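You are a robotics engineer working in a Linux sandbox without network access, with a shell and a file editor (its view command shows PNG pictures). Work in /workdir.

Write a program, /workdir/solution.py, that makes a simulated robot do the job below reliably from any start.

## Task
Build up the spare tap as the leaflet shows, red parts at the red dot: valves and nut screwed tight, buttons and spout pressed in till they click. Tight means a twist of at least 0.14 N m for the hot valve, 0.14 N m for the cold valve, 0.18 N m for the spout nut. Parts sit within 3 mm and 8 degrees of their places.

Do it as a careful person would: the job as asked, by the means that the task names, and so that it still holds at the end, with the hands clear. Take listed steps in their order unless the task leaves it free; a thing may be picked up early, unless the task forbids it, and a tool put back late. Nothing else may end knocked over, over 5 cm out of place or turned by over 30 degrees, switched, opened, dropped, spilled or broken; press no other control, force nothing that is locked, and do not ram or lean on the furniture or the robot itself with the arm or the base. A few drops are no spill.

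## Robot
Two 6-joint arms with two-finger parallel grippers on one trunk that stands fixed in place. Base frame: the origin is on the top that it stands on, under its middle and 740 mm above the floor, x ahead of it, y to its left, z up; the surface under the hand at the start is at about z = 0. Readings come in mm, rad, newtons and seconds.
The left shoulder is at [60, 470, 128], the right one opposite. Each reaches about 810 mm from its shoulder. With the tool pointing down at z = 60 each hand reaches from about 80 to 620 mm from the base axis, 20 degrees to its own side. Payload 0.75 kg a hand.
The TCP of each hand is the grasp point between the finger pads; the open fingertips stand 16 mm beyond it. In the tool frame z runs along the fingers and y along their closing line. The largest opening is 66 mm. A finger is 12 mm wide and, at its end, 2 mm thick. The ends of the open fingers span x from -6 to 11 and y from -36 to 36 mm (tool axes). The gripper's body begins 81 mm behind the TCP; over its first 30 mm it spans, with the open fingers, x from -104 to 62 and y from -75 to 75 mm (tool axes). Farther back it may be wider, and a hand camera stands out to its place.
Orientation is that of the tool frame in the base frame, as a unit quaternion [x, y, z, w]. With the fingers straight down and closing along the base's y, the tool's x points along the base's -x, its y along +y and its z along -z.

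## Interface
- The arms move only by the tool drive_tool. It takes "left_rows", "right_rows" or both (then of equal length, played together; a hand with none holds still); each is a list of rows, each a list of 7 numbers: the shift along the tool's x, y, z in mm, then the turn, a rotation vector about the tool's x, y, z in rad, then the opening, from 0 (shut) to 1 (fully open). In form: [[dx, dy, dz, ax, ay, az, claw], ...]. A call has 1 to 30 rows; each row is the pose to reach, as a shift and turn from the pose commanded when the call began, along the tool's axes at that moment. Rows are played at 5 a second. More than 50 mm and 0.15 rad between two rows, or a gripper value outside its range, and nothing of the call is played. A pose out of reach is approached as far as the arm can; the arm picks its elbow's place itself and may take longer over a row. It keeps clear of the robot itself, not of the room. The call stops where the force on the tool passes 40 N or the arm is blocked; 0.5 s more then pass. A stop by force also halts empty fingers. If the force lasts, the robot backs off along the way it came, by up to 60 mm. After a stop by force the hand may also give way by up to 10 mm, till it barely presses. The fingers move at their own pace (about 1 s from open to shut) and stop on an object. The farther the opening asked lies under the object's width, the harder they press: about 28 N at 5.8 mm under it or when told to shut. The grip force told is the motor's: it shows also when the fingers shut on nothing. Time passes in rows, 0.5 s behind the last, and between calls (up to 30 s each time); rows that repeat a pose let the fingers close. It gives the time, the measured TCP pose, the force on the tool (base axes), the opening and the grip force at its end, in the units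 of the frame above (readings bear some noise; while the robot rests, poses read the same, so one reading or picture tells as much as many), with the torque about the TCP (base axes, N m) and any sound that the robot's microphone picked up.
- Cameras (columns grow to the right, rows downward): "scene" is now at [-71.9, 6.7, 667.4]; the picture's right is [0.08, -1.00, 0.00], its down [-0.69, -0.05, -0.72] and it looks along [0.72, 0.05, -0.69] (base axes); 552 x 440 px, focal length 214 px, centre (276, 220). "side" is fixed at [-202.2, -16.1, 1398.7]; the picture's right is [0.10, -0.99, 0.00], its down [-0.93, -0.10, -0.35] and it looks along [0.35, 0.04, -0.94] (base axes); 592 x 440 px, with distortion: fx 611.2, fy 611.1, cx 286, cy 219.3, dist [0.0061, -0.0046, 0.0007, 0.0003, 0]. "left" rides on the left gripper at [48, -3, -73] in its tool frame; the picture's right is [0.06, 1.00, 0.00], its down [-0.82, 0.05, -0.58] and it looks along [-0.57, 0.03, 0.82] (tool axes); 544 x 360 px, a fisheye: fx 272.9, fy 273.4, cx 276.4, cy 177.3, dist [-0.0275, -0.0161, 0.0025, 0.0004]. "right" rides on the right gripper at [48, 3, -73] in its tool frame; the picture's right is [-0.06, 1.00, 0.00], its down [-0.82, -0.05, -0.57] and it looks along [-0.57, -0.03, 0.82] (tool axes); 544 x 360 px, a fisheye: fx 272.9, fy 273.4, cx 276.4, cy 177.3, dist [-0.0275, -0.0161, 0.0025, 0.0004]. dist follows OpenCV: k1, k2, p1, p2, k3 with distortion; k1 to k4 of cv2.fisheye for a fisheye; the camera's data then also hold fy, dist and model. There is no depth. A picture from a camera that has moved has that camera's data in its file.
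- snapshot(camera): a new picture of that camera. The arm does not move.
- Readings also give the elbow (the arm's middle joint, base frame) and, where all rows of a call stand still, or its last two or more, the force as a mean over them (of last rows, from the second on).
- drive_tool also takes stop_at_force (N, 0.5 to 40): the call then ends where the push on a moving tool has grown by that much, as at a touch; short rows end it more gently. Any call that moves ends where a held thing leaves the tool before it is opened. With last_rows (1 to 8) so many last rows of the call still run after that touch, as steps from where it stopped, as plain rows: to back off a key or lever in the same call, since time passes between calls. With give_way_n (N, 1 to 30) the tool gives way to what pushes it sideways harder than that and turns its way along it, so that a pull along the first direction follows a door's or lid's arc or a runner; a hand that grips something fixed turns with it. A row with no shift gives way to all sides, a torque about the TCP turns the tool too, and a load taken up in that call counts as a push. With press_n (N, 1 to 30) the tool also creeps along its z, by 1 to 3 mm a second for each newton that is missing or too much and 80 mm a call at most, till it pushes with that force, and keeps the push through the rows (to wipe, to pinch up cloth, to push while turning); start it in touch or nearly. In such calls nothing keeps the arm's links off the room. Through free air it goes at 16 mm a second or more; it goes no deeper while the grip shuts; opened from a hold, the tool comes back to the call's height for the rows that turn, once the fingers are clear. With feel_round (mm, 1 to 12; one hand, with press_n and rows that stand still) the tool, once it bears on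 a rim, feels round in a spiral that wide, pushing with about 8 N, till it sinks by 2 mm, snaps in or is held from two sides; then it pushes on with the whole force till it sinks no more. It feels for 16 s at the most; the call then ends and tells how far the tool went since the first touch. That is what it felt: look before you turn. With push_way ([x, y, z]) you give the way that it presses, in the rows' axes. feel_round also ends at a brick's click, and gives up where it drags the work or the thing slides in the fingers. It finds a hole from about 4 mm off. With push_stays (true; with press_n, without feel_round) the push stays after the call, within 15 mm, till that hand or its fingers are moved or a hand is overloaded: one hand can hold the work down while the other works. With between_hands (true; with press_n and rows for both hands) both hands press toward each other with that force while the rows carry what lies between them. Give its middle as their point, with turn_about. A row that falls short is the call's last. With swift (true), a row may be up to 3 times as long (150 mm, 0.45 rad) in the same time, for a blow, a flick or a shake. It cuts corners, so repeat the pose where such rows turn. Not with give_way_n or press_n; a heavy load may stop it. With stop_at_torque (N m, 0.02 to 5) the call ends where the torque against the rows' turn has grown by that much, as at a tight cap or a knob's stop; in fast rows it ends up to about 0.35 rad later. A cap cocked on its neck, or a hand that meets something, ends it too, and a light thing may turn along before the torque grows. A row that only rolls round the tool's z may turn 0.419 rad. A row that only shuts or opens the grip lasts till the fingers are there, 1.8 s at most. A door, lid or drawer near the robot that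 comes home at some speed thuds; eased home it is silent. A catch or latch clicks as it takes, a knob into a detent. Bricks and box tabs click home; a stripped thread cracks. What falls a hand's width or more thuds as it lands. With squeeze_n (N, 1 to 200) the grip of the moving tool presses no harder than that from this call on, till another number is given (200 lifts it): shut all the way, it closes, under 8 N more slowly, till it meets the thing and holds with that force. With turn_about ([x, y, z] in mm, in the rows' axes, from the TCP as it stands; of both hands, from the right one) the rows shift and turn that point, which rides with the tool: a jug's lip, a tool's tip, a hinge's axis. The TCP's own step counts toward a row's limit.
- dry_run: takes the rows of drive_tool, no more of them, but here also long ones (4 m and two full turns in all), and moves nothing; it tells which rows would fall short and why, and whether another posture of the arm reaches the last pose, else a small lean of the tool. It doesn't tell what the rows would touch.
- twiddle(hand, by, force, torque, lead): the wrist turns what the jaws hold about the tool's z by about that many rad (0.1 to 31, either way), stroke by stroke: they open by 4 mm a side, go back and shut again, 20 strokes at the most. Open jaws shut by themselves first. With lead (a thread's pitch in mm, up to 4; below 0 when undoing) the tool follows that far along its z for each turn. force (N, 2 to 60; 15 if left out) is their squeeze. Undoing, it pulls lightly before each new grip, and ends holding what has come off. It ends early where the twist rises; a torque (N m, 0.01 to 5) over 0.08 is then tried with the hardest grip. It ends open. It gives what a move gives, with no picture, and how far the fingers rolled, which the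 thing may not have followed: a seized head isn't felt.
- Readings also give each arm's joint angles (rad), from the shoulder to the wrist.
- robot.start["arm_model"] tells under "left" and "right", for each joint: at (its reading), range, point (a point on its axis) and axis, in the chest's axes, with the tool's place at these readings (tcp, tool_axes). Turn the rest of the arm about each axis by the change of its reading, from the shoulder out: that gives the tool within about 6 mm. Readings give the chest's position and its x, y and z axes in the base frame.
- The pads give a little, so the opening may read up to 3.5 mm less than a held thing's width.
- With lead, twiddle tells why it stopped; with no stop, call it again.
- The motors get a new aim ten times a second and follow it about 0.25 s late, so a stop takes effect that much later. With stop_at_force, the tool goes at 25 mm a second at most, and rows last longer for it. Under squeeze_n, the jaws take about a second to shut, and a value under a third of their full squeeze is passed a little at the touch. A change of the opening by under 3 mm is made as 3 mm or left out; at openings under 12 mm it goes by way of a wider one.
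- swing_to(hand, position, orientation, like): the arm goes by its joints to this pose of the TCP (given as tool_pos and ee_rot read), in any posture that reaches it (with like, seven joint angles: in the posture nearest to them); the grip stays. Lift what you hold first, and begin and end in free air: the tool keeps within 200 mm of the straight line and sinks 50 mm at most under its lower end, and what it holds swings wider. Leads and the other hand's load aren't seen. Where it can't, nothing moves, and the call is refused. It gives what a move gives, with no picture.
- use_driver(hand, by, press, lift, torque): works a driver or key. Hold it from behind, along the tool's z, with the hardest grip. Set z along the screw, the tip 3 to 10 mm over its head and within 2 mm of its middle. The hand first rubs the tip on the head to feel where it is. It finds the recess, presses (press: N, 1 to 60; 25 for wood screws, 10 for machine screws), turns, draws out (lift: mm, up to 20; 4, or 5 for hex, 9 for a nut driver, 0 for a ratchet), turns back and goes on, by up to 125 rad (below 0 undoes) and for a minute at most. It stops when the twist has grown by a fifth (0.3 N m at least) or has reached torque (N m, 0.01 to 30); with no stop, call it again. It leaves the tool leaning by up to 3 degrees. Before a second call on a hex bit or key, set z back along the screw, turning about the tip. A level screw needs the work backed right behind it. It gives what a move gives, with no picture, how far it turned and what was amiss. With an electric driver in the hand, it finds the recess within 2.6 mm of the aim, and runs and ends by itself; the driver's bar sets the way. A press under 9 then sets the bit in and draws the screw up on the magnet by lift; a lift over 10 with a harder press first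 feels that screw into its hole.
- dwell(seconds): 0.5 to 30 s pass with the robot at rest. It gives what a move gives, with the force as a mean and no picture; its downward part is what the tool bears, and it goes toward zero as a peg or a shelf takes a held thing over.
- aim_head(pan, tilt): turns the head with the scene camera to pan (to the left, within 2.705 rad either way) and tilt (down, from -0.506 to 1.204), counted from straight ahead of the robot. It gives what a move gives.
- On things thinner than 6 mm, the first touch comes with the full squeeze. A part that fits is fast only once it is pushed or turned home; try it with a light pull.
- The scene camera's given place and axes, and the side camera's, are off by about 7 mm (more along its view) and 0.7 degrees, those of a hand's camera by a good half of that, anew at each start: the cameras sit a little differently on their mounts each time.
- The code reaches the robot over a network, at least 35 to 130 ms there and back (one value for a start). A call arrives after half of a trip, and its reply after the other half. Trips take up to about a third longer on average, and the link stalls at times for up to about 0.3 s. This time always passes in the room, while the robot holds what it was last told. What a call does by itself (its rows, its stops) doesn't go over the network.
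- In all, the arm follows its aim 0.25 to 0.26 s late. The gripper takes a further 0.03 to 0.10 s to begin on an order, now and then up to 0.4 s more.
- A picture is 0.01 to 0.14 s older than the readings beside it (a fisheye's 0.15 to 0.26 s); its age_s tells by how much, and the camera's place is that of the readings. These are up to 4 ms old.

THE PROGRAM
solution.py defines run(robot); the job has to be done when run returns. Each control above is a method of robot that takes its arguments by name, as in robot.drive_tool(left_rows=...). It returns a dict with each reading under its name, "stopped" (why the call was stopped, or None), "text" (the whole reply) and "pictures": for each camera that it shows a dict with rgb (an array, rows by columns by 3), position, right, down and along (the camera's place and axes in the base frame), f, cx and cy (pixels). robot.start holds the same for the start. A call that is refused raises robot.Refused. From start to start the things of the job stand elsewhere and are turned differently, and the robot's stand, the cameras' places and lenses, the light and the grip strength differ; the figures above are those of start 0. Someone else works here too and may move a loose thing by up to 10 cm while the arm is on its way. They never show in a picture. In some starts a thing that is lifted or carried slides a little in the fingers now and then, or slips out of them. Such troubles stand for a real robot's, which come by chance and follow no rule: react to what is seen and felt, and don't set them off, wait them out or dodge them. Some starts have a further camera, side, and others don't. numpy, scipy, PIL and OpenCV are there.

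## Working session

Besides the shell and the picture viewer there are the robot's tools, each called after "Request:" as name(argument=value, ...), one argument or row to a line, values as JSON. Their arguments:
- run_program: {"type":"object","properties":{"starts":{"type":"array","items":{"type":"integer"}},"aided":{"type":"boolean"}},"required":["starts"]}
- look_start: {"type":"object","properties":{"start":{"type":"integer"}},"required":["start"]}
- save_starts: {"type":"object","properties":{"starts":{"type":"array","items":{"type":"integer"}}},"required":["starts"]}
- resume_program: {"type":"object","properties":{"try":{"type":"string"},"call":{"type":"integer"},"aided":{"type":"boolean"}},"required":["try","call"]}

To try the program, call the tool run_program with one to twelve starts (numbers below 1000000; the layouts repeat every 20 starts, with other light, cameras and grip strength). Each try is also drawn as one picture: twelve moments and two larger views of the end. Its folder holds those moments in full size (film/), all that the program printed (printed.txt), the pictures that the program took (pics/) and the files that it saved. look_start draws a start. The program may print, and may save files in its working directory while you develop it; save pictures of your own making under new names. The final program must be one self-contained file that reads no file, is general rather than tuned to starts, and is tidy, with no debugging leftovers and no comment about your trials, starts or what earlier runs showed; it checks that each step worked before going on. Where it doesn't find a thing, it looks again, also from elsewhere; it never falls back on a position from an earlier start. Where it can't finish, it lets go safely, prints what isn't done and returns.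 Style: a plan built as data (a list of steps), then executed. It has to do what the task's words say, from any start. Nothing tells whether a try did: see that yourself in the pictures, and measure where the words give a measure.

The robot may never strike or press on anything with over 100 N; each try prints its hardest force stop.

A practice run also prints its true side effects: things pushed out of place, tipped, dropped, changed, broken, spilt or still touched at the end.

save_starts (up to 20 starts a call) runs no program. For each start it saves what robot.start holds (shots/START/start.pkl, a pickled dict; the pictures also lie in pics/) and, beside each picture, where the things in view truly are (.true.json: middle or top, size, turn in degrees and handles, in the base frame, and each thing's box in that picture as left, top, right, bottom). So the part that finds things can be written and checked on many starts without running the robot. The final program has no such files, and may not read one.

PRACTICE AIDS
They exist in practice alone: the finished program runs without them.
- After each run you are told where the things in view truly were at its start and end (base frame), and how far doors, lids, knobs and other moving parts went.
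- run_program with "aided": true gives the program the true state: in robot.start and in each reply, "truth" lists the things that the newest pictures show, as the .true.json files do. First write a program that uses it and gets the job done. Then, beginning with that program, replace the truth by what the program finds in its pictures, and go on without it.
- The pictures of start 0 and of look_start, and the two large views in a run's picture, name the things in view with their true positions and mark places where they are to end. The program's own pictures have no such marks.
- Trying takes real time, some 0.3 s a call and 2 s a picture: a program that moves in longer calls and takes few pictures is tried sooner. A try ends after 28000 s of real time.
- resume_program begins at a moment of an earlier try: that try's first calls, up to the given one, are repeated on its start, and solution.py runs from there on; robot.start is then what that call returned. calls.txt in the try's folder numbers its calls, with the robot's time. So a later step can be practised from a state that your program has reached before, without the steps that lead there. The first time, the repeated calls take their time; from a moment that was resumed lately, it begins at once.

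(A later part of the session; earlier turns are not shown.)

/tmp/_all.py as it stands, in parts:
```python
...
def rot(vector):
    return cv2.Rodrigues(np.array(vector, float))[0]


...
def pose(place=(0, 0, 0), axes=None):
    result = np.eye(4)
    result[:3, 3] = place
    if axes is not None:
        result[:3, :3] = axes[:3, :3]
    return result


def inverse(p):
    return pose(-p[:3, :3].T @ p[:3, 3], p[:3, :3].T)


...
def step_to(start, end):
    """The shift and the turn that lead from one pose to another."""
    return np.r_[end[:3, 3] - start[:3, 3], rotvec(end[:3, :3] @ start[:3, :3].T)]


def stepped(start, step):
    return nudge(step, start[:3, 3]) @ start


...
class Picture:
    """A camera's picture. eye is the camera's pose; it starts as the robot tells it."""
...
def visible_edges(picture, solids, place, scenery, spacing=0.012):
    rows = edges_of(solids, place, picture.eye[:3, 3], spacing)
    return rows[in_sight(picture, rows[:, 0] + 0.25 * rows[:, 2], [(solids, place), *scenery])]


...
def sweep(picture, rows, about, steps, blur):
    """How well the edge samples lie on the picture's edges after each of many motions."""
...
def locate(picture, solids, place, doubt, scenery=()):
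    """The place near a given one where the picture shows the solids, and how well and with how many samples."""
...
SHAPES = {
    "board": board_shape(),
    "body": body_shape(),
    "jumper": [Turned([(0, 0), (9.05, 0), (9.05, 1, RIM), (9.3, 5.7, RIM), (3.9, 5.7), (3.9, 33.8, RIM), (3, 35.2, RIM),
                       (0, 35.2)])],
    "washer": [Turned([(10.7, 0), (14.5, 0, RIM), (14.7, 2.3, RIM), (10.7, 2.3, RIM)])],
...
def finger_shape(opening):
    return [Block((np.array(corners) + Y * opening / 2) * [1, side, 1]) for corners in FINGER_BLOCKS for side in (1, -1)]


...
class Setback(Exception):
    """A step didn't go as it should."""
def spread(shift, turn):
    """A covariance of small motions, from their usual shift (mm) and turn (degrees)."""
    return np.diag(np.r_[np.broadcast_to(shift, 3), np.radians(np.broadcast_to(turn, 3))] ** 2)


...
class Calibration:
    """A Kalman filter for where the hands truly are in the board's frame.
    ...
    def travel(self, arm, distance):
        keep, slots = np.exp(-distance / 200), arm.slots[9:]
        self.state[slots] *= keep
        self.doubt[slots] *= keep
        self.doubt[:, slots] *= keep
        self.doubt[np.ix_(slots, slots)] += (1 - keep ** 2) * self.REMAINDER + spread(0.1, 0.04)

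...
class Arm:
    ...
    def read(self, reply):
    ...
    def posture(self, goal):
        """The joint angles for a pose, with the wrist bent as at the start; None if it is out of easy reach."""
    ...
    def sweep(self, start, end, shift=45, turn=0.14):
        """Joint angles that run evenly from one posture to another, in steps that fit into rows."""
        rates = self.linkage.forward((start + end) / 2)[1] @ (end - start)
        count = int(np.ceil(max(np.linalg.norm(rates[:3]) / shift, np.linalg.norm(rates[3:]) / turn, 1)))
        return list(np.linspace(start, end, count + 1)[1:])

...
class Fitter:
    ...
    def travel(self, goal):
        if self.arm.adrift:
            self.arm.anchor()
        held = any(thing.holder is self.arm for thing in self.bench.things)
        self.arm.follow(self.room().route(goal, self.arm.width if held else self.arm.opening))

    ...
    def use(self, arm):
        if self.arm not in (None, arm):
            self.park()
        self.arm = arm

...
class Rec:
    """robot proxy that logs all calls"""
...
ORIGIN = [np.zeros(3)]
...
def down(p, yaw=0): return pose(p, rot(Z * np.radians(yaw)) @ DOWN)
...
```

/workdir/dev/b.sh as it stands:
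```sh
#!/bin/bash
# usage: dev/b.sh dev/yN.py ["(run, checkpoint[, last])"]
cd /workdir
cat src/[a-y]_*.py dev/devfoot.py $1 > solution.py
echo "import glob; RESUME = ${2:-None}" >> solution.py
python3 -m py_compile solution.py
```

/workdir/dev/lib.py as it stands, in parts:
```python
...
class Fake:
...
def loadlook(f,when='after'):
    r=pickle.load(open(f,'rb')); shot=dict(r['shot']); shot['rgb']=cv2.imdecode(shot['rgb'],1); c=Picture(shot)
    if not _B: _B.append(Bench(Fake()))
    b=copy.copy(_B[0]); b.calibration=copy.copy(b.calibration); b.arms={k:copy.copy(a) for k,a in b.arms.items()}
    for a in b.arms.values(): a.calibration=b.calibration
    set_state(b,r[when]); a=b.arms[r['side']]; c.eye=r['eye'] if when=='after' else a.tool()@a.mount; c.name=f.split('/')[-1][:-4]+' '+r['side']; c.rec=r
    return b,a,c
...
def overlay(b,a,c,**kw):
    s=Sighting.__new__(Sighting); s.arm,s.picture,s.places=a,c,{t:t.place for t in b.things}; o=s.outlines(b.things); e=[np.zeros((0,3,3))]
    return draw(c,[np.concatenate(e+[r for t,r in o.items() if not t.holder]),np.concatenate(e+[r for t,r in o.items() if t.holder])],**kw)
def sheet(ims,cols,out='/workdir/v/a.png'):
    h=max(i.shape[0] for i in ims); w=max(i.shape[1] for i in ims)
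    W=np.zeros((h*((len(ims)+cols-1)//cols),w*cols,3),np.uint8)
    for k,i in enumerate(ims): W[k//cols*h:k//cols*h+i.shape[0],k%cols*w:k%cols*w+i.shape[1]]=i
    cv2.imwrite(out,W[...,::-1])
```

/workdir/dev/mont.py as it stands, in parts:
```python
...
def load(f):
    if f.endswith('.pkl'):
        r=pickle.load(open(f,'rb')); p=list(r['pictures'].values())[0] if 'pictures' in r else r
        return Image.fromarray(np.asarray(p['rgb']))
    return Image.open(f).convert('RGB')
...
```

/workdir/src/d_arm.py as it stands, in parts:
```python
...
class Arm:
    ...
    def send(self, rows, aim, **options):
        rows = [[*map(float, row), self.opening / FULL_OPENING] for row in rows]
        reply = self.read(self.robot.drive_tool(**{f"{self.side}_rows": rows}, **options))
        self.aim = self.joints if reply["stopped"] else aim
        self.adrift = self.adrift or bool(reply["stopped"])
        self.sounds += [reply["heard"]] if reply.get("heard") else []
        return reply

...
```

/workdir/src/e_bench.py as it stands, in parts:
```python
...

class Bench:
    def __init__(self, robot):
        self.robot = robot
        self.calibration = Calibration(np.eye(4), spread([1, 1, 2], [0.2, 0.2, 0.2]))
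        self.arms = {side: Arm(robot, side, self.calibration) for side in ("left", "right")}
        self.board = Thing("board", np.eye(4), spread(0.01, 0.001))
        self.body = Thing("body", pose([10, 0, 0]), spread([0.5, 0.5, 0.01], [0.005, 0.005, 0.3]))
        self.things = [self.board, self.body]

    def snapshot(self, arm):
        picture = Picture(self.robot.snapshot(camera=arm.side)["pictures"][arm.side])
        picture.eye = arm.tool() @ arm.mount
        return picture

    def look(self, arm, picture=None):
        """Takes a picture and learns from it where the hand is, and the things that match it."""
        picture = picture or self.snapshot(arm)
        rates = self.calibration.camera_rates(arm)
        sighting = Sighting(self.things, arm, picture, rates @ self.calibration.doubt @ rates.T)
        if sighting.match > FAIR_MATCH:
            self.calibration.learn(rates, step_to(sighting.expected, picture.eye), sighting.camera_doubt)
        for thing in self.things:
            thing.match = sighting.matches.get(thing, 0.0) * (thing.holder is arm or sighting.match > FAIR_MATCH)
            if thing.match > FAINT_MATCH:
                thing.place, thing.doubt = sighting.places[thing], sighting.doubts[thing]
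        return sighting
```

View /workdir/v/a.png

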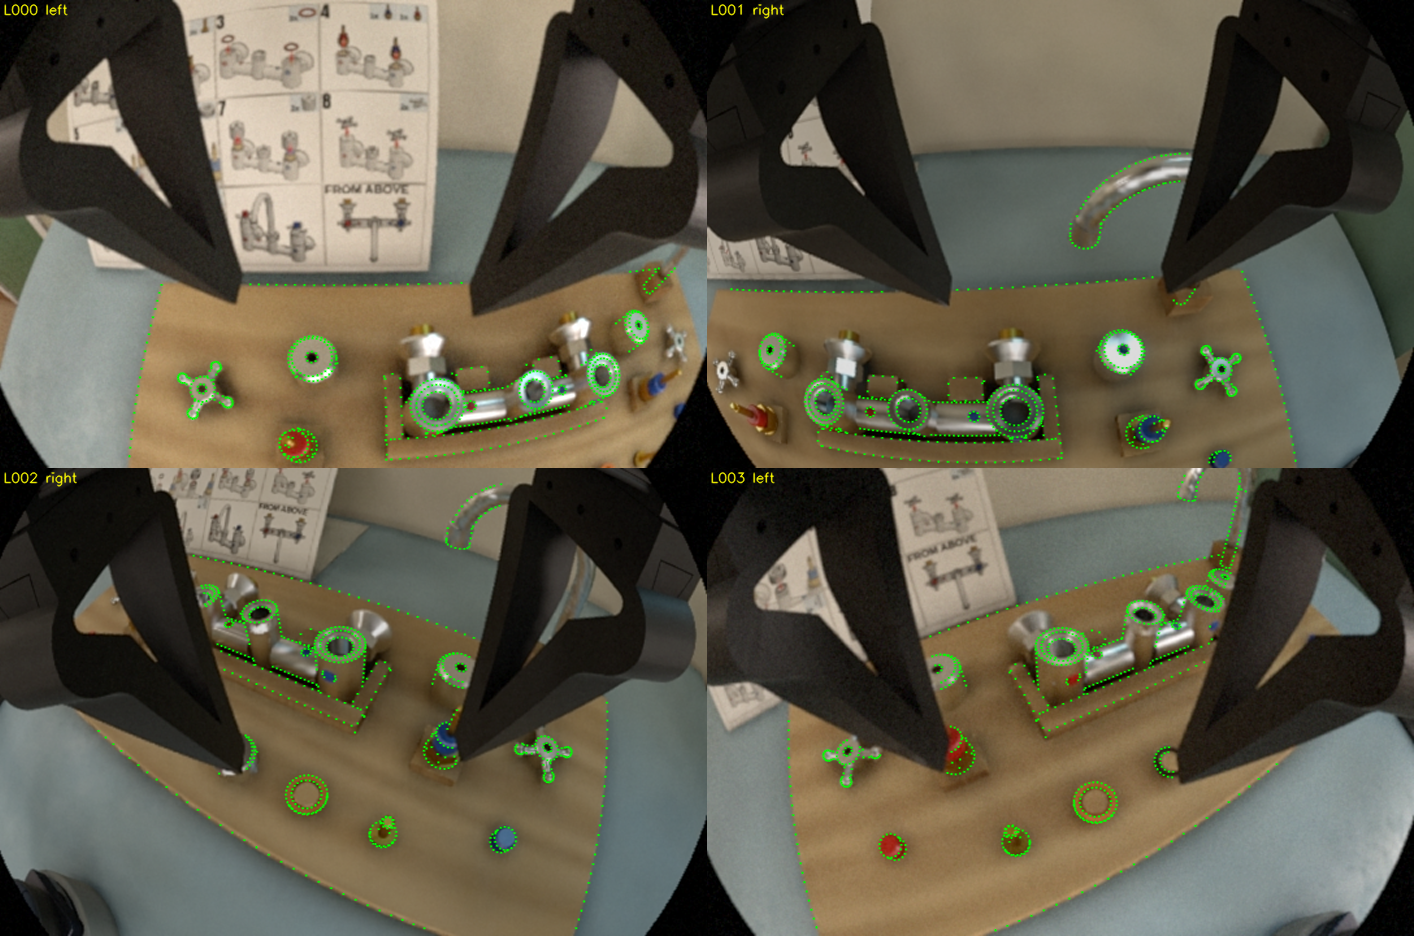

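```bash
cd /workdir; export OMP_NUM_THREADS=1 OPENBLAS_NUM_THREADS=1; cp -r src dev/old/src_$(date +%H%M)
python3 - <<'E'
import re
p='src/e_bench.py'; s=open(p).read()
s=s.replace('''        self.calibration = Calibration(np.eye(4), spread([1, 1, 2], [0.2, 0.2, 0.2]))
''','''        self.calibration = Calibration(inverse(find_board(robot)), spread([8, 8, 6], [0.6, 0.6, 1]))
''')
s=s.replace('''class Bench:
''','''def find_board(robot):
    """The board's rough pose in the base frame, from the head's camera."""
    shot = robot.start["pictures"]["scene"]
    for pan, tilt in ((0, 0.95), (0.3, 0.85), (-0.3, 0.85), (0, 0.7), None):
        finds = [locate(Picture(shot), SHAPES["board"][:1], pose([320, y, 24]), spread([60, 70, 5], [0.5, 0.5, 8]))
                 for y in (0, -60, 60)]
        place, match, _ = max(finds, key=lambda find: find[1])
        if match > 0.24:
            return place
        robot.aim_head(pan=pan, tilt=tilt)
        shot = robot.snapshot(camera="scene")["pictures"]["scene"]
    raise Setback("the board isn't in sight")


class Bench:
''').replace("(0, 0.7), None)","(0, 0.7), (0, 0.8))")
open(p,'w').write(s)
E
cat > dev/y2.py <<'E'
def experiment(robot):
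    f = Fitter(Rec(robot)); b = f.bench; print(time.strftime('%H:%M:%S'))
    body = [t for t in b.robot.truth if t['name'] == 'mixer body'][0]
    ORIGIN[0] = np.array([body['centre'][0] - 37, body['centre'][1], 24.])
    for a in b.arms.values(): b.robot.shot = robot.start['pictures'][a.side]; b.look(a, Picture(b.robot.shot))
    for side in ('right', 'left'):
        a = b.arms[side]; f.use(a)
        for x in (40, -87):
            g = down([x, 165 * a.leftward, 229])
            while a.posture(g) is None: g = pose([0, 10 * a.leftward, 0]) @ g
            f.travel(g); b.look(a)
    b.robot.truth = robot.start['truth']; pickle.dump(robot.start['truth'], open('truth.pkl', 'wb'))
    print([l[:22] for l in LOG if l.startswith('  L')])
E
dev/b.sh dev/y2.py; cd dev; python3 - <<'E'
from lib import *
for n in (0,3,8,10,11):
    f=Fitter(Fake(n)); b=f.bench
    for a in b.arms.values():
        b.look(a,Picture(b.robot.start['pictures'][a.side]))
    for a in b.arms.values():
        print(n,a.side,[ (None if a.posture(down([x,165*a.leftward,229])) is None else a.posture(down([x,165*a.leftward,229]))[2].round(2)) for x in (40,-87)])
E
```

```text
0 left [np.float64(1.1), np.float64(1.45)]
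0 right [np.float64(1.28), np.float64(1.62)]
3 left [np.float64(1.28), np.float64(1.52)]
3 right [np.float64(1.38), np.float64(1.66)]
8 left [np.float64(0.8), np.float64(1.22)]
8 right [np.float64(1.41), np.float64(1.75)]
10 left [np.float64(0.92), np.float64(1.38)]
10 right [np.float64(1.03), np.float64(1.49)]
11 left [np.float64(1.07), np.float64(1.52)]
11 right [np.float64(0.83), np.float64(1.32)]
```

Request:
run_program(
  starts=[3,8,10,11,19,1],
  aided=true,
)

```text
start 3: the program ran to its end; ended at 14 s after 9 calls; force stops 0; side effects: none; picture: runs/049_start3/film.png
truly, at the start (base frame, mm): valve jumper middle [173.0, 140.0, 42.0], turned -90.0 degrees; fibre washer middle [173.0, 80.0, 35.0], turned -90.0 degrees; valve shroud middle [318.0, 145.0, 41.0], turned -90.0 degrees; cross head middle [288.0, 240.0, 33.0], turned -110.0 degrees; valve jumper middle [173.0, -180.0, 42.0], turned -90.0 degrees; fibre washer middle [173.0, -120.0, 35.0], turned -90.0 degrees; valve shroud middle [318.0, -185.0, 41.0], turned -90.0 degrees; cross head middle [288.0, -280.0, 33.0], turned -70.0 degrees; spout seal middle [173.0, 15.0, 36.0], turned -90.0 degrees; hot valve middle [248.0, 155.0, 60.0], turned -90.0 degrees; index button middle [203.0, 225.0, 30.0], turned -90.0 degrees; cold valve middle [248.0, -195.0, 60.0], turned -90.0 degrees; index button middle [203.0, -265.0, 30.0], turned -90.0 degrees; spout nut middle [173.0, -55.0, 33.0], turned -90.0 degrees; swan neck spout middle [375.0, -205.0, 117.0], turned -180.0 degrees; mixer body middle [300.0, -20.0, 56.0], turned -90.0 degrees
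truly, at the end (base frame, mm): valve jumper middle [173.0, 140.0, 42.0], turned -90.0 degrees; fibre washer middle [173.0, 80.0, 35.0], turned -90.0 degrees; valve shroud middle [318.0, 145.0, 41.0], turned -90.0 degrees; cross head middle [288.0, 240.0, 33.0], turned -110.0 degrees; valve jumper middle [173.0, -180.0, 42.0], turned -90.0 degrees; fibre washer middle [173.0, -120.0, 35.0], turned -90.0 degrees; valve shroud middle [318.0, -185.0, 41.0], turned -90.0 degrees; cross head middle [288.0, -280.0, 33.0], turned -70.0 degrees; spout seal middle [173.0, 15.0, 36.0], turned -90.0 degrees; hot valve middle [248.0, 155.0, 60.0], turned -90.0 degrees; index button middle [203.0, 225.0, 30.0], turned -90.0 degrees; cold valve middle [248.0, -195.0, 60.0], turned -90.0 degrees; index button middle [203.0, -265.0, 30.0], turned -90.0 degrees; spout nut middle [173.0, -55.0, 33.0], turned -90.0 degrees; swan neck spout middle [375.0, -205.0, 117.0], turned -180.0 degrees; mixer body middle [300.0, -20.0, 56.0], turned -90.0 degrees
05:32:13
['  L0 l c0 m0.27 corr[ ', '  L1 r c0 m0.25 corr[-', '  L2 r c2 m0.21 corr[0', '  L3 r c4 m0.24 corr[-', '  L4 l c7 m0.26 corr[-', '  L5 l c9 m0.25 corr[-']
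wall 18 cpu 5

start 8: the program ran to its end; ended at 15 s after 9 calls; force stops 0; side effects: none; picture: runs/049_start8/film.png
truly, at the start (base frame, mm): valve jumper middle [223.0, 90.0, 42.0], turned -90.0 degrees; fibre washer middle [223.0, 30.0, 35.0], turned -90.0 degrees; valve shroud middle [368.0, 95.0, 41.0], turned -90.0 degrees; cross head middle [338.0, 190.0, 33.0], turned -110.0 degrees; valve jumper middle [223.0, -230.0, 42.0], turned -90.0 degrees; fibre washer middle [223.0, -170.0, 35.0], turned -90.0 degrees; valve shroud middle [368.0, -235.0, 41.0], turned -90.0 degrees; cross head middle [338.0, -330.0, 33.0], turned -70.0 degrees; spout seal middle [223.0, -35.0, 36.0], turned -90.0 degrees; hot valve middle [298.0, 105.0, 60.0], turned -90.0 degrees; index button middle [253.0, 175.0, 30.0], turned -90.0 degrees; cold valve middle [298.0, -245.0, 60.0], turned -90.0 degrees; index button middle [253.0, -315.0, 30.0], turned -90.0 degrees; spout nut middle [223.0, -105.0, 33.0], turned -90.0 degrees; swan neck spout middle [425.0, -255.0, 117.0], turned 180.0 degrees; mixer body middle [350.0, -70.0, 56.0], turned -90.0 degrees
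truly, at the end (base frame, mm): valve jumper middle [223.0, 90.0, 42.0], turned -90.0 degrees; fibre washer middle [223.0, 30.0, 35.0], turned -90.0 degrees; valve shroud middle [368.0, 95.0, 41.0], turned -90.0 degrees; cross head middle [338.0, 190.0, 33.0], turned -110.0 degrees; valve jumper middle [223.0, -230.0, 42.0], turned -90.0 degrees; fibre washer middle [223.0, -170.0, 35.0], turned -90.0 degrees; valve shroud middle [368.0, -235.0, 41.0], turned -90.0 degrees; cross head middle [338.0, -330.0, 33.0], turned -70.0 degrees; spout seal middle [223.0, -35.0, 36.0], turned -90.0 degrees; hot valve middle [298.0, 105.0, 60.0], turned -90.0 degrees; index button middle [253.0, 175.0, 30.0], turned -90.0 degrees; cold valve middle [298.0, -245.0, 60.0], turned -90.0 degrees; index button middle [253.0, -315.0, 30.0], turned -90.0 degrees; spout nut middle [223.0, -105.0, 33.0], turned -90.0 degrees; swan neck spout middle [425.0, -255.0, 117.0], turned 180.0 degrees; mixer body middle [350.0, -70.0, 56.0], turned -90.0 degrees
05:31:55
['  L0 l c0 m0.22 corr[ ', '  L1 r c0 m0.20 corr[ ', '  L2 r c2 m0.22 corr[2', '  L3 r c4 m0.27 corr[ ', '  L4 l c7 m0.24 corr[ ', '  L5 l c9 m0.28 corr[-']
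wall 22 cpu 5

start 10: the program ran to its end; ended at 15 s after 9 calls; force stops 0; side effects: none; picture: runs/049_start10/film.png
truly, at the start (base frame, mm): valve jumper middle [273.0, 140.0, 42.0], turned -90.0 degrees; fibre washer middle [273.0, 80.0, 35.0], turned -90.0 degrees; valve shroud middle [418.0, 145.0, 41.0], turned -90.0 degrees; cross head middle [388.0, 240.0, 33.0], turned -110.0 degrees; valve jumper middle [273.0, -180.0, 42.0], turned -90.0 degrees; fibre washer middle [273.0, -120.0, 35.0], turned -90.0 degrees; valve shroud middle [418.0, -185.0, 41.0], turned -90.0 degrees; cross head middle [388.0, -280.0, 33.0], turned -70.0 degrees; spout seal middle [273.0, 15.0, 36.0], turned -90.0 degrees; hot valve middle [348.0, 155.0, 60.0], turned -90.0 degrees; index button middle [303.0, 225.0, 30.0], turned -90.0 degrees; cold valve middle [348.0, -195.0, 60.0], turned -90.0 degrees; index button middle [303.0, -265.0, 30.0], turned -90.0 degrees; spout nut middle [273.0, -55.0, 33.0], turned -90.0 degrees; swan neck spout middle [475.0, -205.0, 117.0], turned 180.0 degrees; mixer body middle [400.0, -20.0, 56.0], turned -90.0 degrees
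truly, at the end (base frame, mm): valve jumper middle [273.0, 140.0, 42.0], turned -90.0 degrees; fibre washer middle [273.0, 80.0, 35.0], turned -90.0 degrees; valve shroud middle [418.0, 145.0, 41.0], turned -90.0 degrees; cross head middle [388.0, 240.0, 33.0], turned -110.0 degrees; valve jumper middle [273.0, -180.0, 42.0], turned -90.0 degrees; fibre washer middle [273.0, -120.0, 35.0], turned -90.0 degrees; valve shroud middle [418.0, -185.0, 41.0], turned -90.0 degrees; cross head middle [388.0, -280.0, 33.0], turned -70.0 degrees; spout seal middle [273.0, 15.0, 36.0], turned -90.0 degrees; hot valve middle [348.0, 155.0, 60.0], turned -90.0 degrees; index button middle [303.0, 225.0, 30.0], turned -90.0 degrees; cold valve middle [348.0, -195.0, 60.0], turned -90.0 degrees; index button middle [303.0, -265.0, 30.0], turned -90.0 degrees; spout nut middle [273.0, -55.0, 33.0], turned -90.0 degrees; swan neck spout middle [475.0, -205.0, 117.0], turned 180.0 degrees; mixer body middle [400.0, -20.0, 56.0], turned -90.0 degrees
05:31:55
['  L0 l c0 m0.19 corr[-', '  L1 r c0 m0.21 corr[ ', '  L2 r c2 m0.23 corr[-', '  L3 r c4 m0.27 corr[-', '  L4 l c7 m0.23 corr[-', '  L5 l c9 m0.23 corr[ ']
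wall 22 cpu 5

start 11: the program ran to its end; ended at 4 s after 1 calls; force stops 0; side effects: none; picture: runs/049_start11/film.png
truly, at the start (base frame, mm): valve jumper middle [273.0, 190.0, 42.0], turned -90.0 degrees; fibre washer middle [273.0, 130.0, 35.0], turned -90.0 degrees; valve shroud middle [418.0, 195.0, 41.0], turned -90.0 degrees; cross head middle [388.0, 290.0, 33.0], turned -110.0 degrees; valve jumper middle [273.0, -130.0, 42.0], turned -90.0 degrees; fibre washer middle [273.0, -70.0, 35.0], turned -90.0 degrees; valve shroud middle [418.0, -135.0, 41.0], turned -90.0 degrees; cross head middle [388.0, -230.0, 33.0], turned -70.0 degrees; spout seal middle [273.0, 65.0, 36.0], turned -90.0 degrees; hot valve middle [348.0, 205.0, 60.0], turned -90.0 degrees; index button middle [303.0, 275.0, 30.0], turned -90.0 degrees; cold valve middle [348.0, -145.0, 60.0], turned -90.0 degrees; index button middle [303.0, -215.0, 30.0], turned -90.0 degrees; spout nut middle [273.0, -5.0, 33.0], turned -90.0 degrees; swan neck spout middle [475.0, -155.0, 117.0], turned 180.0 degrees; mixer body middle [400.0, 30.0, 56.0], turned -90.0 degrees
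truly, at the end (base frame, mm): valve jumper middle [273.0, 190.0, 42.0], turned -90.0 degrees; fibre washer middle [273.0, 130.0, 35.0], turned -90.0 degrees; valve shroud middle [418.0, 195.0, 41.0], turned -90.0 degrees; cross head middle [388.0, 290.0, 33.0], turned -110.0 degrees; valve jumper middle [273.0, -130.0, 42.0], turned -90.0 degrees; fibre washer middle [273.0, -70.0, 35.0], turned -90.0 degrees; valve shroud middle [418.0, -135.0, 41.0], turned -90.0 degrees; cross head middle [388.0, -230.0, 33.0], turned -70.0 degrees; spout seal middle [273.0, 65.0, 36.0], turned -90.0 degrees; hot valve middle [348.0, 205.0, 60.0], turned -90.0 degrees; index button middle [303.0, 275.0, 30.0], turned -90.0 degrees; cold valve middle [348.0, -145.0, 60.0], turned -90.0 degrees; index button middle [303.0, -215.0, 30.0], turned -90.0 degrees; spout nut middle [273.0, -5.0, 33.0], turned -90.0 degrees; swan neck spout middle [475.0, -155.0, 117.0], turned 180.0 degrees; mixer body middle [400.0, 30.0, 56.0], turned -90.0 degrees
05:31:54
ons)["stopped"]
              
  File "solution.py", line 738, in send
    reply = self.read(self.robot.drive_tool(**{f"{self.side}_rows": rows}, **options))
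                      
  File "solution.py", line 1498, in call
    t0 = time.time(); r = f(**kw); s.calls += 1; r['wall'] = time.time() - t0
                          
           
Refused: 1.0015151515151515 is not a number from 0 to 1

wall 8 cpu 4

start 19: the program ran to its end; ended at 15 s after 9 calls; force stops 0; side effects: none; picture: runs/049_start19/film.png
truly, at the start (base frame, mm): valve jumper middle [223.0, 140.0, 42.0], turned -90.0 degrees; fibre washer middle [223.0, 80.0, 35.0], turned -90.0 degrees; valve shroud middle [368.0, 145.0, 41.0], turned -90.0 degrees; cross head middle [338.0, 240.0, 33.0], turned -110.0 degrees; valve jumper middle [223.0, -180.0, 42.0], turned -90.0 degrees; fibre washer middle [223.0, -120.0, 35.0], turned -90.0 degrees; valve shroud middle [368.0, -185.0, 41.0], turned -90.0 degrees; cross head middle [338.0, -280.0, 33.0], turned -70.0 degrees; spout seal middle [223.0, 15.0, 36.0], turned -90.0 degrees; hot valve middle [298.0, 155.0, 60.0], turned -90.0 degrees; index button middle [253.0, 225.0, 30.0], turned -90.0 degrees; cold valve middle [298.0, -195.0, 60.0], turned -90.0 degrees; index button middle [253.0, -265.0, 30.0], turned -90.0 degrees; spout nut middle [223.0, -55.0, 33.0], turned -90.0 degrees; swan neck spout middle [425.0, -205.0, 117.0], turned 180.0 degrees; mixer body middle [350.0, -20.0, 56.0], turned -90.0 degrees
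truly, at the end (base frame, mm): valve jumper middle [223.0, 140.0, 42.0], turned -90.0 degrees; fibre washer middle [223.0, 80.0, 35.0], turned -90.0 degrees; valve shroud middle [368.0, 145.0, 41.0], turned -90.0 degrees; cross head middle [338.0, 240.0, 33.0], turned -110.0 degrees; valve jumper middle [223.0, -180.0, 42.0], turned -90.0 degrees; fibre washer middle [223.0, -120.0, 35.0], turned -90.0 degrees; valve shroud middle [368.0, -185.0, 41.0], turned -90.0 degrees; cross head middle [338.0, -280.0, 33.0], turned -70.0 degrees; spout seal middle [223.0, 15.0, 36.0], turned -90.0 degrees; hot valve middle [298.0, 155.0, 60.0], turned -90.0 degrees; index button middle [253.0, 225.0, 30.0], turned -90.0 degrees; cold valve middle [298.0, -195.0, 60.0], turned -90.0 degrees; index button middle [253.0, -265.0, 30.0], turned -90.0 degrees; spout nut middle [223.0, -55.0, 33.0], turned -90.0 degrees; swan neck spout middle [425.0, -205.0, 117.0], turned 180.0 degrees; mixer body middle [350.0, -20.0, 56.0], turned -90.0 degrees
05:32:10
['  L0 l c0 m0.19 corr[-', '  L1 r c0 m0.23 corr[-', '  L2 r c2 m0.22 corr[2', '  L3 r c4 m0.27 corr[-', '  L4 l c7 m0.21 corr[-', '  L5 l c9 m0.26 corr[-']
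wall 18 cpu 5

start 1: the program ran to its end; ended at 14 s after 9 calls; force stops 0; side effects: none; picture: runs/049_start1/film.png
truly, at the start (base frame, mm): valve jumper middle [223.0, 140.0, 42.0], turned -90.0 degrees; fibre washer middle [223.0, 80.0, 35.0], turned -90.0 degrees; valve shroud middle [368.0, 145.0, 41.0], turned -90.0 degrees; cross head middle [338.0, 240.0, 33.0], turned -110.0 degrees; valve jumper middle [223.0, -180.0, 42.0], turned -90.0 degrees; fibre washer middle [223.0, -120.0, 35.0], turned -90.0 degrees; valve shroud middle [368.0, -185.0, 41.0], turned -90.0 degrees; cross head middle [338.0, -280.0, 33.0], turned -70.0 degrees; spout seal middle [223.0, 15.0, 36.0], turned -90.0 degrees; hot valve middle [298.0, 155.0, 60.0], turned -90.0 degrees; index button middle [253.0, 225.0, 30.0], turned -90.0 degrees; cold valve middle [298.0, -195.0, 60.0], turned -90.0 degrees; index button middle [253.0, -265.0, 30.0], turned -90.0 degrees; spout nut middle [223.0, -55.0, 33.0], turned -90.0 degrees; swan neck spout middle [425.0, -205.0, 117.0], turned 180.0 degrees; mixer body middle [350.0, -20.0, 56.0], turned -90.0 degrees
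truly, at the end (base frame, mm): valve jumper middle [223.0, 140.0, 42.0], turned -90.0 degrees; fibre washer middle [223.0, 80.0, 35.0], turned -90.0 degrees; valve shroud middle [368.0, 145.0, 41.0], turned -90.0 degrees; cross head middle [338.0, 240.0, 33.0], turned -110.0 degrees; valve jumper middle [223.0, -180.0, 42.0], turned -90.0 degrees; fibre washer middle [223.0, -120.0, 35.0], turned -90.0 degrees; valve shroud middle [368.0, -185.0, 41.0], turned -90.0 degrees; cross head middle [338.0, -280.0, 33.0], turned -70.0 degrees; spout seal middle [223.0, 15.0, 36.0], turned -90.0 degrees; hot valve middle [298.0, 155.0, 60.0], turned -90.0 degrees; index button middle [253.0, 225.0, 30.0], turned -90.0 degrees; cold valve middle [298.0, -195.0, 60.0], turned -90.0 degrees; index button middle [253.0, -265.0, 30.0], turned -90.0 degrees; spout nut middle [223.0, -55.0, 33.0], turned -90.0 degrees; swan neck spout middle [425.0, -205.0, 117.0], turned 180.0 degrees; mixer body middle [350.0, -20.0, 56.0], turned -90.0 degrees
05:31:54
['  L0 l c0 m0.22 corr[-', '  L1 r c0 m0.24 corr[-', '  L2 r c2 m0.24 corr[-', '  L3 r c4 m0.27 corr[-', '  L4 l c7 m0.23 corr[-', '  L5 l c9 m0.25 corr[0']
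wall 22 cpu 5
```

```bash
cd /workdir; export OMP_NUM_THREADS=1 OPENBLAS_NUM_THREADS=1
sed -i 's|rows = \[\[\*map(float, row), self.opening / FULL_OPENING\] for row in rows\]|rows = [[*map(float, row), min(self.opening / FULL_OPENING, 1.0)] for row in rows]|' src/d_arm.py
cd dev; python3 - <<'E'
from lib import *
ims=[]
for s in (10,8):
  for i in (2,3,4,5):
    b,a,c=loadlook(f'/workdir/runs/049_start{s}/L{i:03d}.pkl'); ims.append(overlay(b,a,c,S=1))
sheet([ims[i] for i in (2,0,3,1,6,4,7,5)],2)
E
```

```text
(no output)
```

View /workdir/v/a.png

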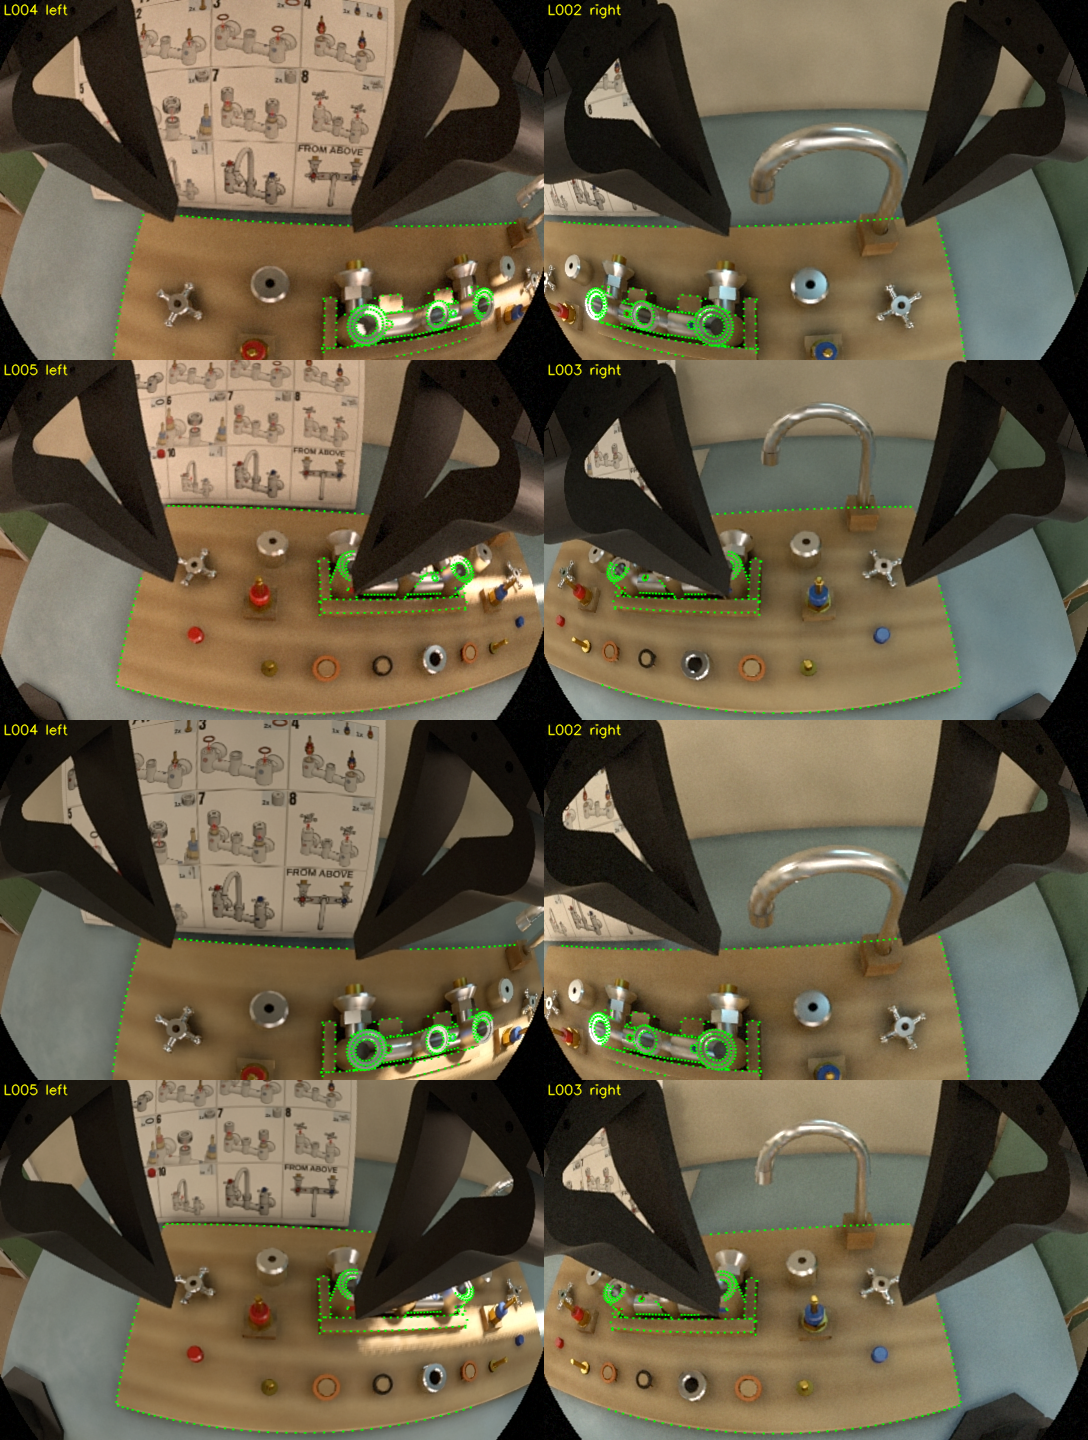

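```bash
cd /workdir; export OMP_NUM_THREADS=1 OPENBLAS_NUM_THREADS=1
cat > dev/f0.py <<'E'
from lib import *
View = namedtuple("View", "picture fingers")
Find = namedtuple("Find", "evidence match kind place")
YAWS = np.radians(np.arange(0, 360, 15))
STANDS = {"washer": 10, "seal": 10, "valve": 1, "spout": 1}
TILES = np.array([(x, y, 0) for x in np.linspace(-112, 112, 5) for y in np.linspace(-308, 308, 12)])
def guesses(views, kind, tiles):
    pitch, blur = (4, 3) if kind == "spout" else (2, 1.5)
    span = np.arange(-28, 28, pitch)
    steps = np.array([(x, y, 0, 0, 0, 0) for x in span for y in span], float)
    found = []
    for tile in tiles:
        for yaw in {"head": YAWS[:6], "spout": YAWS}.get(kind, [0]):
            place = pose(tile + Z * STANDS.get(kind, 0), rot(yaw * Z))
            scores = np.zeros(len(steps))
            for view in views:
                rows = visible_edges(view.picture, SHAPES[kind], place, (), 0.025 if kind == "spout" else 0.012)
                if len(rows) >= 8:
                    scores += np.maximum(sweep(view.picture, rows, place[:3, 3], steps, blur), 0) ** 2 * len(rows)
            found.append((scores.max(), stepped(place, steps[scores.argmax()])))
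    return sorted(found, key=lambda f: -f[0])
def weigh(views, kind, place, scenery):
    doubt = spread([2, 2, 0.1], [1.5, 1.5, 5] if kind == "spout" else [0.1, 0.1, 5])
    fits = [locate(view.picture, SHAPES[kind], place, doubt, [view.fingers, *scenery]) for view in views]
    weights = np.array([max(match, 0) ** 2 * samples for _, match, samples in fits]) + 1e-9
    step = weights @ np.array([step_to(place, fit[0]) for fit in fits]) / weights.sum()
    return Find(weights.sum(), sum(m * n for _, m, n in fits) / (sum(n for _, m, n in fits) + 10), kind, stepped(place, step))
for s in sys.argv[1:]:
    views=[]
    for i in (2,3,4,5):
        b,a,c=loadlook(f'/workdir/runs/049_start{s}/L{i:03d}.pkl'); views.append(View(c,(finger_shape(a.width),c.eye@inverse(a.mount))))
    truth=pickle.load(open(f'/workdir/runs/049_start{s}/truth.pkl','rb')); o=c.rec['origin']
    scenery=[(t.solids,t.place) for t in b.things]
    for kind in list(SHAPES)[2:]:
        t0=time.time(); g=guesses(views,kind,TILES); t1=time.time(); keep=[]
        for sc,P in g:
            if all(np.linalg.norm(P[:3,3]-Q[:3,3])>12 for _,Q in keep) and not (abs(P[1,3])<110 and -30<P[0,3]<85): keep.append((sc,P))
            if len(keep)==6: break
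        out=[]
        for sc,P in keep:
            f=weigh(views,kind,P,scenery); n=min(truth,key=lambda t:np.linalg.norm(np.array(t['centre'][:2])-o[:2]-f.place[:2,3])); d=np.linalg.norm(np.array(n['centre'][:2])-o[:2]-f.place[:2,3])
            out.append(f"{n['name'].split()[-1][:4]}{d:.0f}:{sc:.1f}/{f.evidence:.1f}/{f.match:.2f}")
        print(s,kind[:4],f'{t1-t0:.0f}+{time.time()-t1:.0f}s',*out)
    print(weigh(views,'spout',keep[0][1],scenery).place)
E
cd dev; python3 f0.py 10 8
```

```text
10 jump 1+0s jump1:28.5/5.4/0.25 jump0:24.9/5.3/0.25 seal1:16.7/0.8/0.08 butt2:15.7/1.7/0.16 valv2:14.8/1.1/0.08 shro1:11.1/2.9/0.13
10 wash 1+0s wash0:60.3/2.5/0.14 wash0:60.2/2.5/0.14 seal1:58.0/0.9/0.08 nut3:33.9/1.3/0.10 valv1:25.5/1.9/0.11 valv9:20.0/0.6/0.04
10 valv 1+0s valv1:40.6/5.8/0.19 valv1:29.2/3.6/0.15 wash3:14.7/0.6/0.07 wash3:12.9/0.8/0.07 seal9:10.5/1.0/0.09 shro8:7.7/1.0/0.07
10 seal 0+0s seal0:71.0/5.1/0.25 wash1:37.0/0.9/0.10 wash1:33.9/0.7/0.09 butt2:25.1/0.4/0.09 nut1:23.7/0.6/0.08 butt2:19.6/0.4/0.09
10 nut 1+0s nut1:85.1/8.6/0.21 wash4:34.1/1.5/0.09 wash2:33.4/1.8/0.10 seal2:24.8/0.4/0.04 shro7:23.4/1.4/0.05 valv3:18.6/0.9/0.06
10 shro 1+0s shro1:97.4/18.2/0.28 shro0:75.9/18.9/0.30 nut12:25.6/1.8/0.10 wash24:12.9/0.3/0.04 wash24:11.8/0.5/0.06 valv6:7.3/0.8/0.06
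10 head 9+0s head0:40.1/19.3/0.27 head0:39.7/19.2/0.27 head22:4.5/1.2/0.07 head22:4.3/1.6/0.08 shro16:4.1/0.3/0.02 valv2:4.1/1.5/0.07
10 butt 0+0s seal1:38.8/1.7/0.16 butt0:33.0/2.5/0.23 butt0:24.8/2.2/0.21 jump1:24.2/4.4/0.24 wash1:21.8/3.0/0.21 wash1:18.4/3.9/0.23
10 spou 24+1s spou55:23.4/15.3/0.22 valv3:15.1/1.7/0.08 nut46:13.4/8.0/0.20 seal52:12.6/3.8/0.15 valv4:12.0/1.5/0.07 butt74:11.4/2.8/0.16
[[   0.     1.    -0.   107.9]
 [  -1.     0.     0.  -240.2]
 [   0.     0.     1.     1. ]
 [   0.     0.     0.     1. ]]
8 jump 1+0s jump0:29.6/5.3/0.25 jump0:24.1/4.7/0.24 seal4:16.7/1.5/0.11 butt1:15.6/1.7/0.16 butt1:15.0/1.7/0.16 valv17:12.0/0.8/0.06
8 wash 1+0s wash0:61.4/2.5/0.14 wash0:60.7/2.7/0.15 seal1:58.9/0.8/0.08 nut4:33.6/1.1/0.09 shro21:19.3/2.3/0.08 valv2:18.2/1.1/0.07
8 valv 1+0s valv1:32.8/5.2/0.19 valv1:28.7/3.8/0.16 wash3:14.3/0.9/0.08 seal11:10.1/0.4/0.05 wash3:9.7/0.5/0.06 shro8:7.4/0.4/0.04
8 seal 0+0s seal0:70.0/5.0/0.25 wash1:37.6/0.5/0.08 wash1:31.7/1.0/0.11 nut1:26.4/0.3/0.06 butt2:22.2/0.4/0.08 butt2:22.1/0.4/0.09
8 nut 1+0s nut1:76.4/7.3/0.19 wash4:35.6/1.5/0.09 wash4:34.4/2.0/0.10 seal4:22.2/0.4/0.04 shro6:21.6/1.6/0.07 shro15:19.5/2.8/0.09
8 shro 1+0s shro1:75.4/15.9/0.29 shro1:74.7/20.7/0.31 nut12:24.0/2.1/0.11 wash24:16.4/0.6/0.06 wash25:12.3/0.1/0.03 head85:9.4/0.5/0.06
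8 head 9+0s head0:44.6/18.6/0.27 head1:34.8/17.4/0.26 head20:4.6/0.7/0.05 seal2:4.5/0.5/0.05 shro63:4.5/1.1/0.07 head18:4.2/0.9/0.07
8 butt 0+0s seal1:44.6/1.6/0.16 butt0:33.5/2.8/0.24 butt0:27.9/2.6/0.23 jump0:27.5/4.9/0.26 wash0:21.9/4.3/0.25 wash1:18.0/4.4/0.25
8 spou 23+1s wash50:23.1/4.9/0.18 jump43:20.7/5.1/0.20 seal39:20.4/3.9/0.15 spou55:17.3/13.6/0.20 butt70:16.9/5.0/0.20 jump46:15.5/4.2/0.17
[[   0.     1.     0.  -128.3]
 [  -1.     0.     0.    68.5]
 [   0.    -0.     1.     1. ]
 [   0.     0.     0.     1. ]]
```

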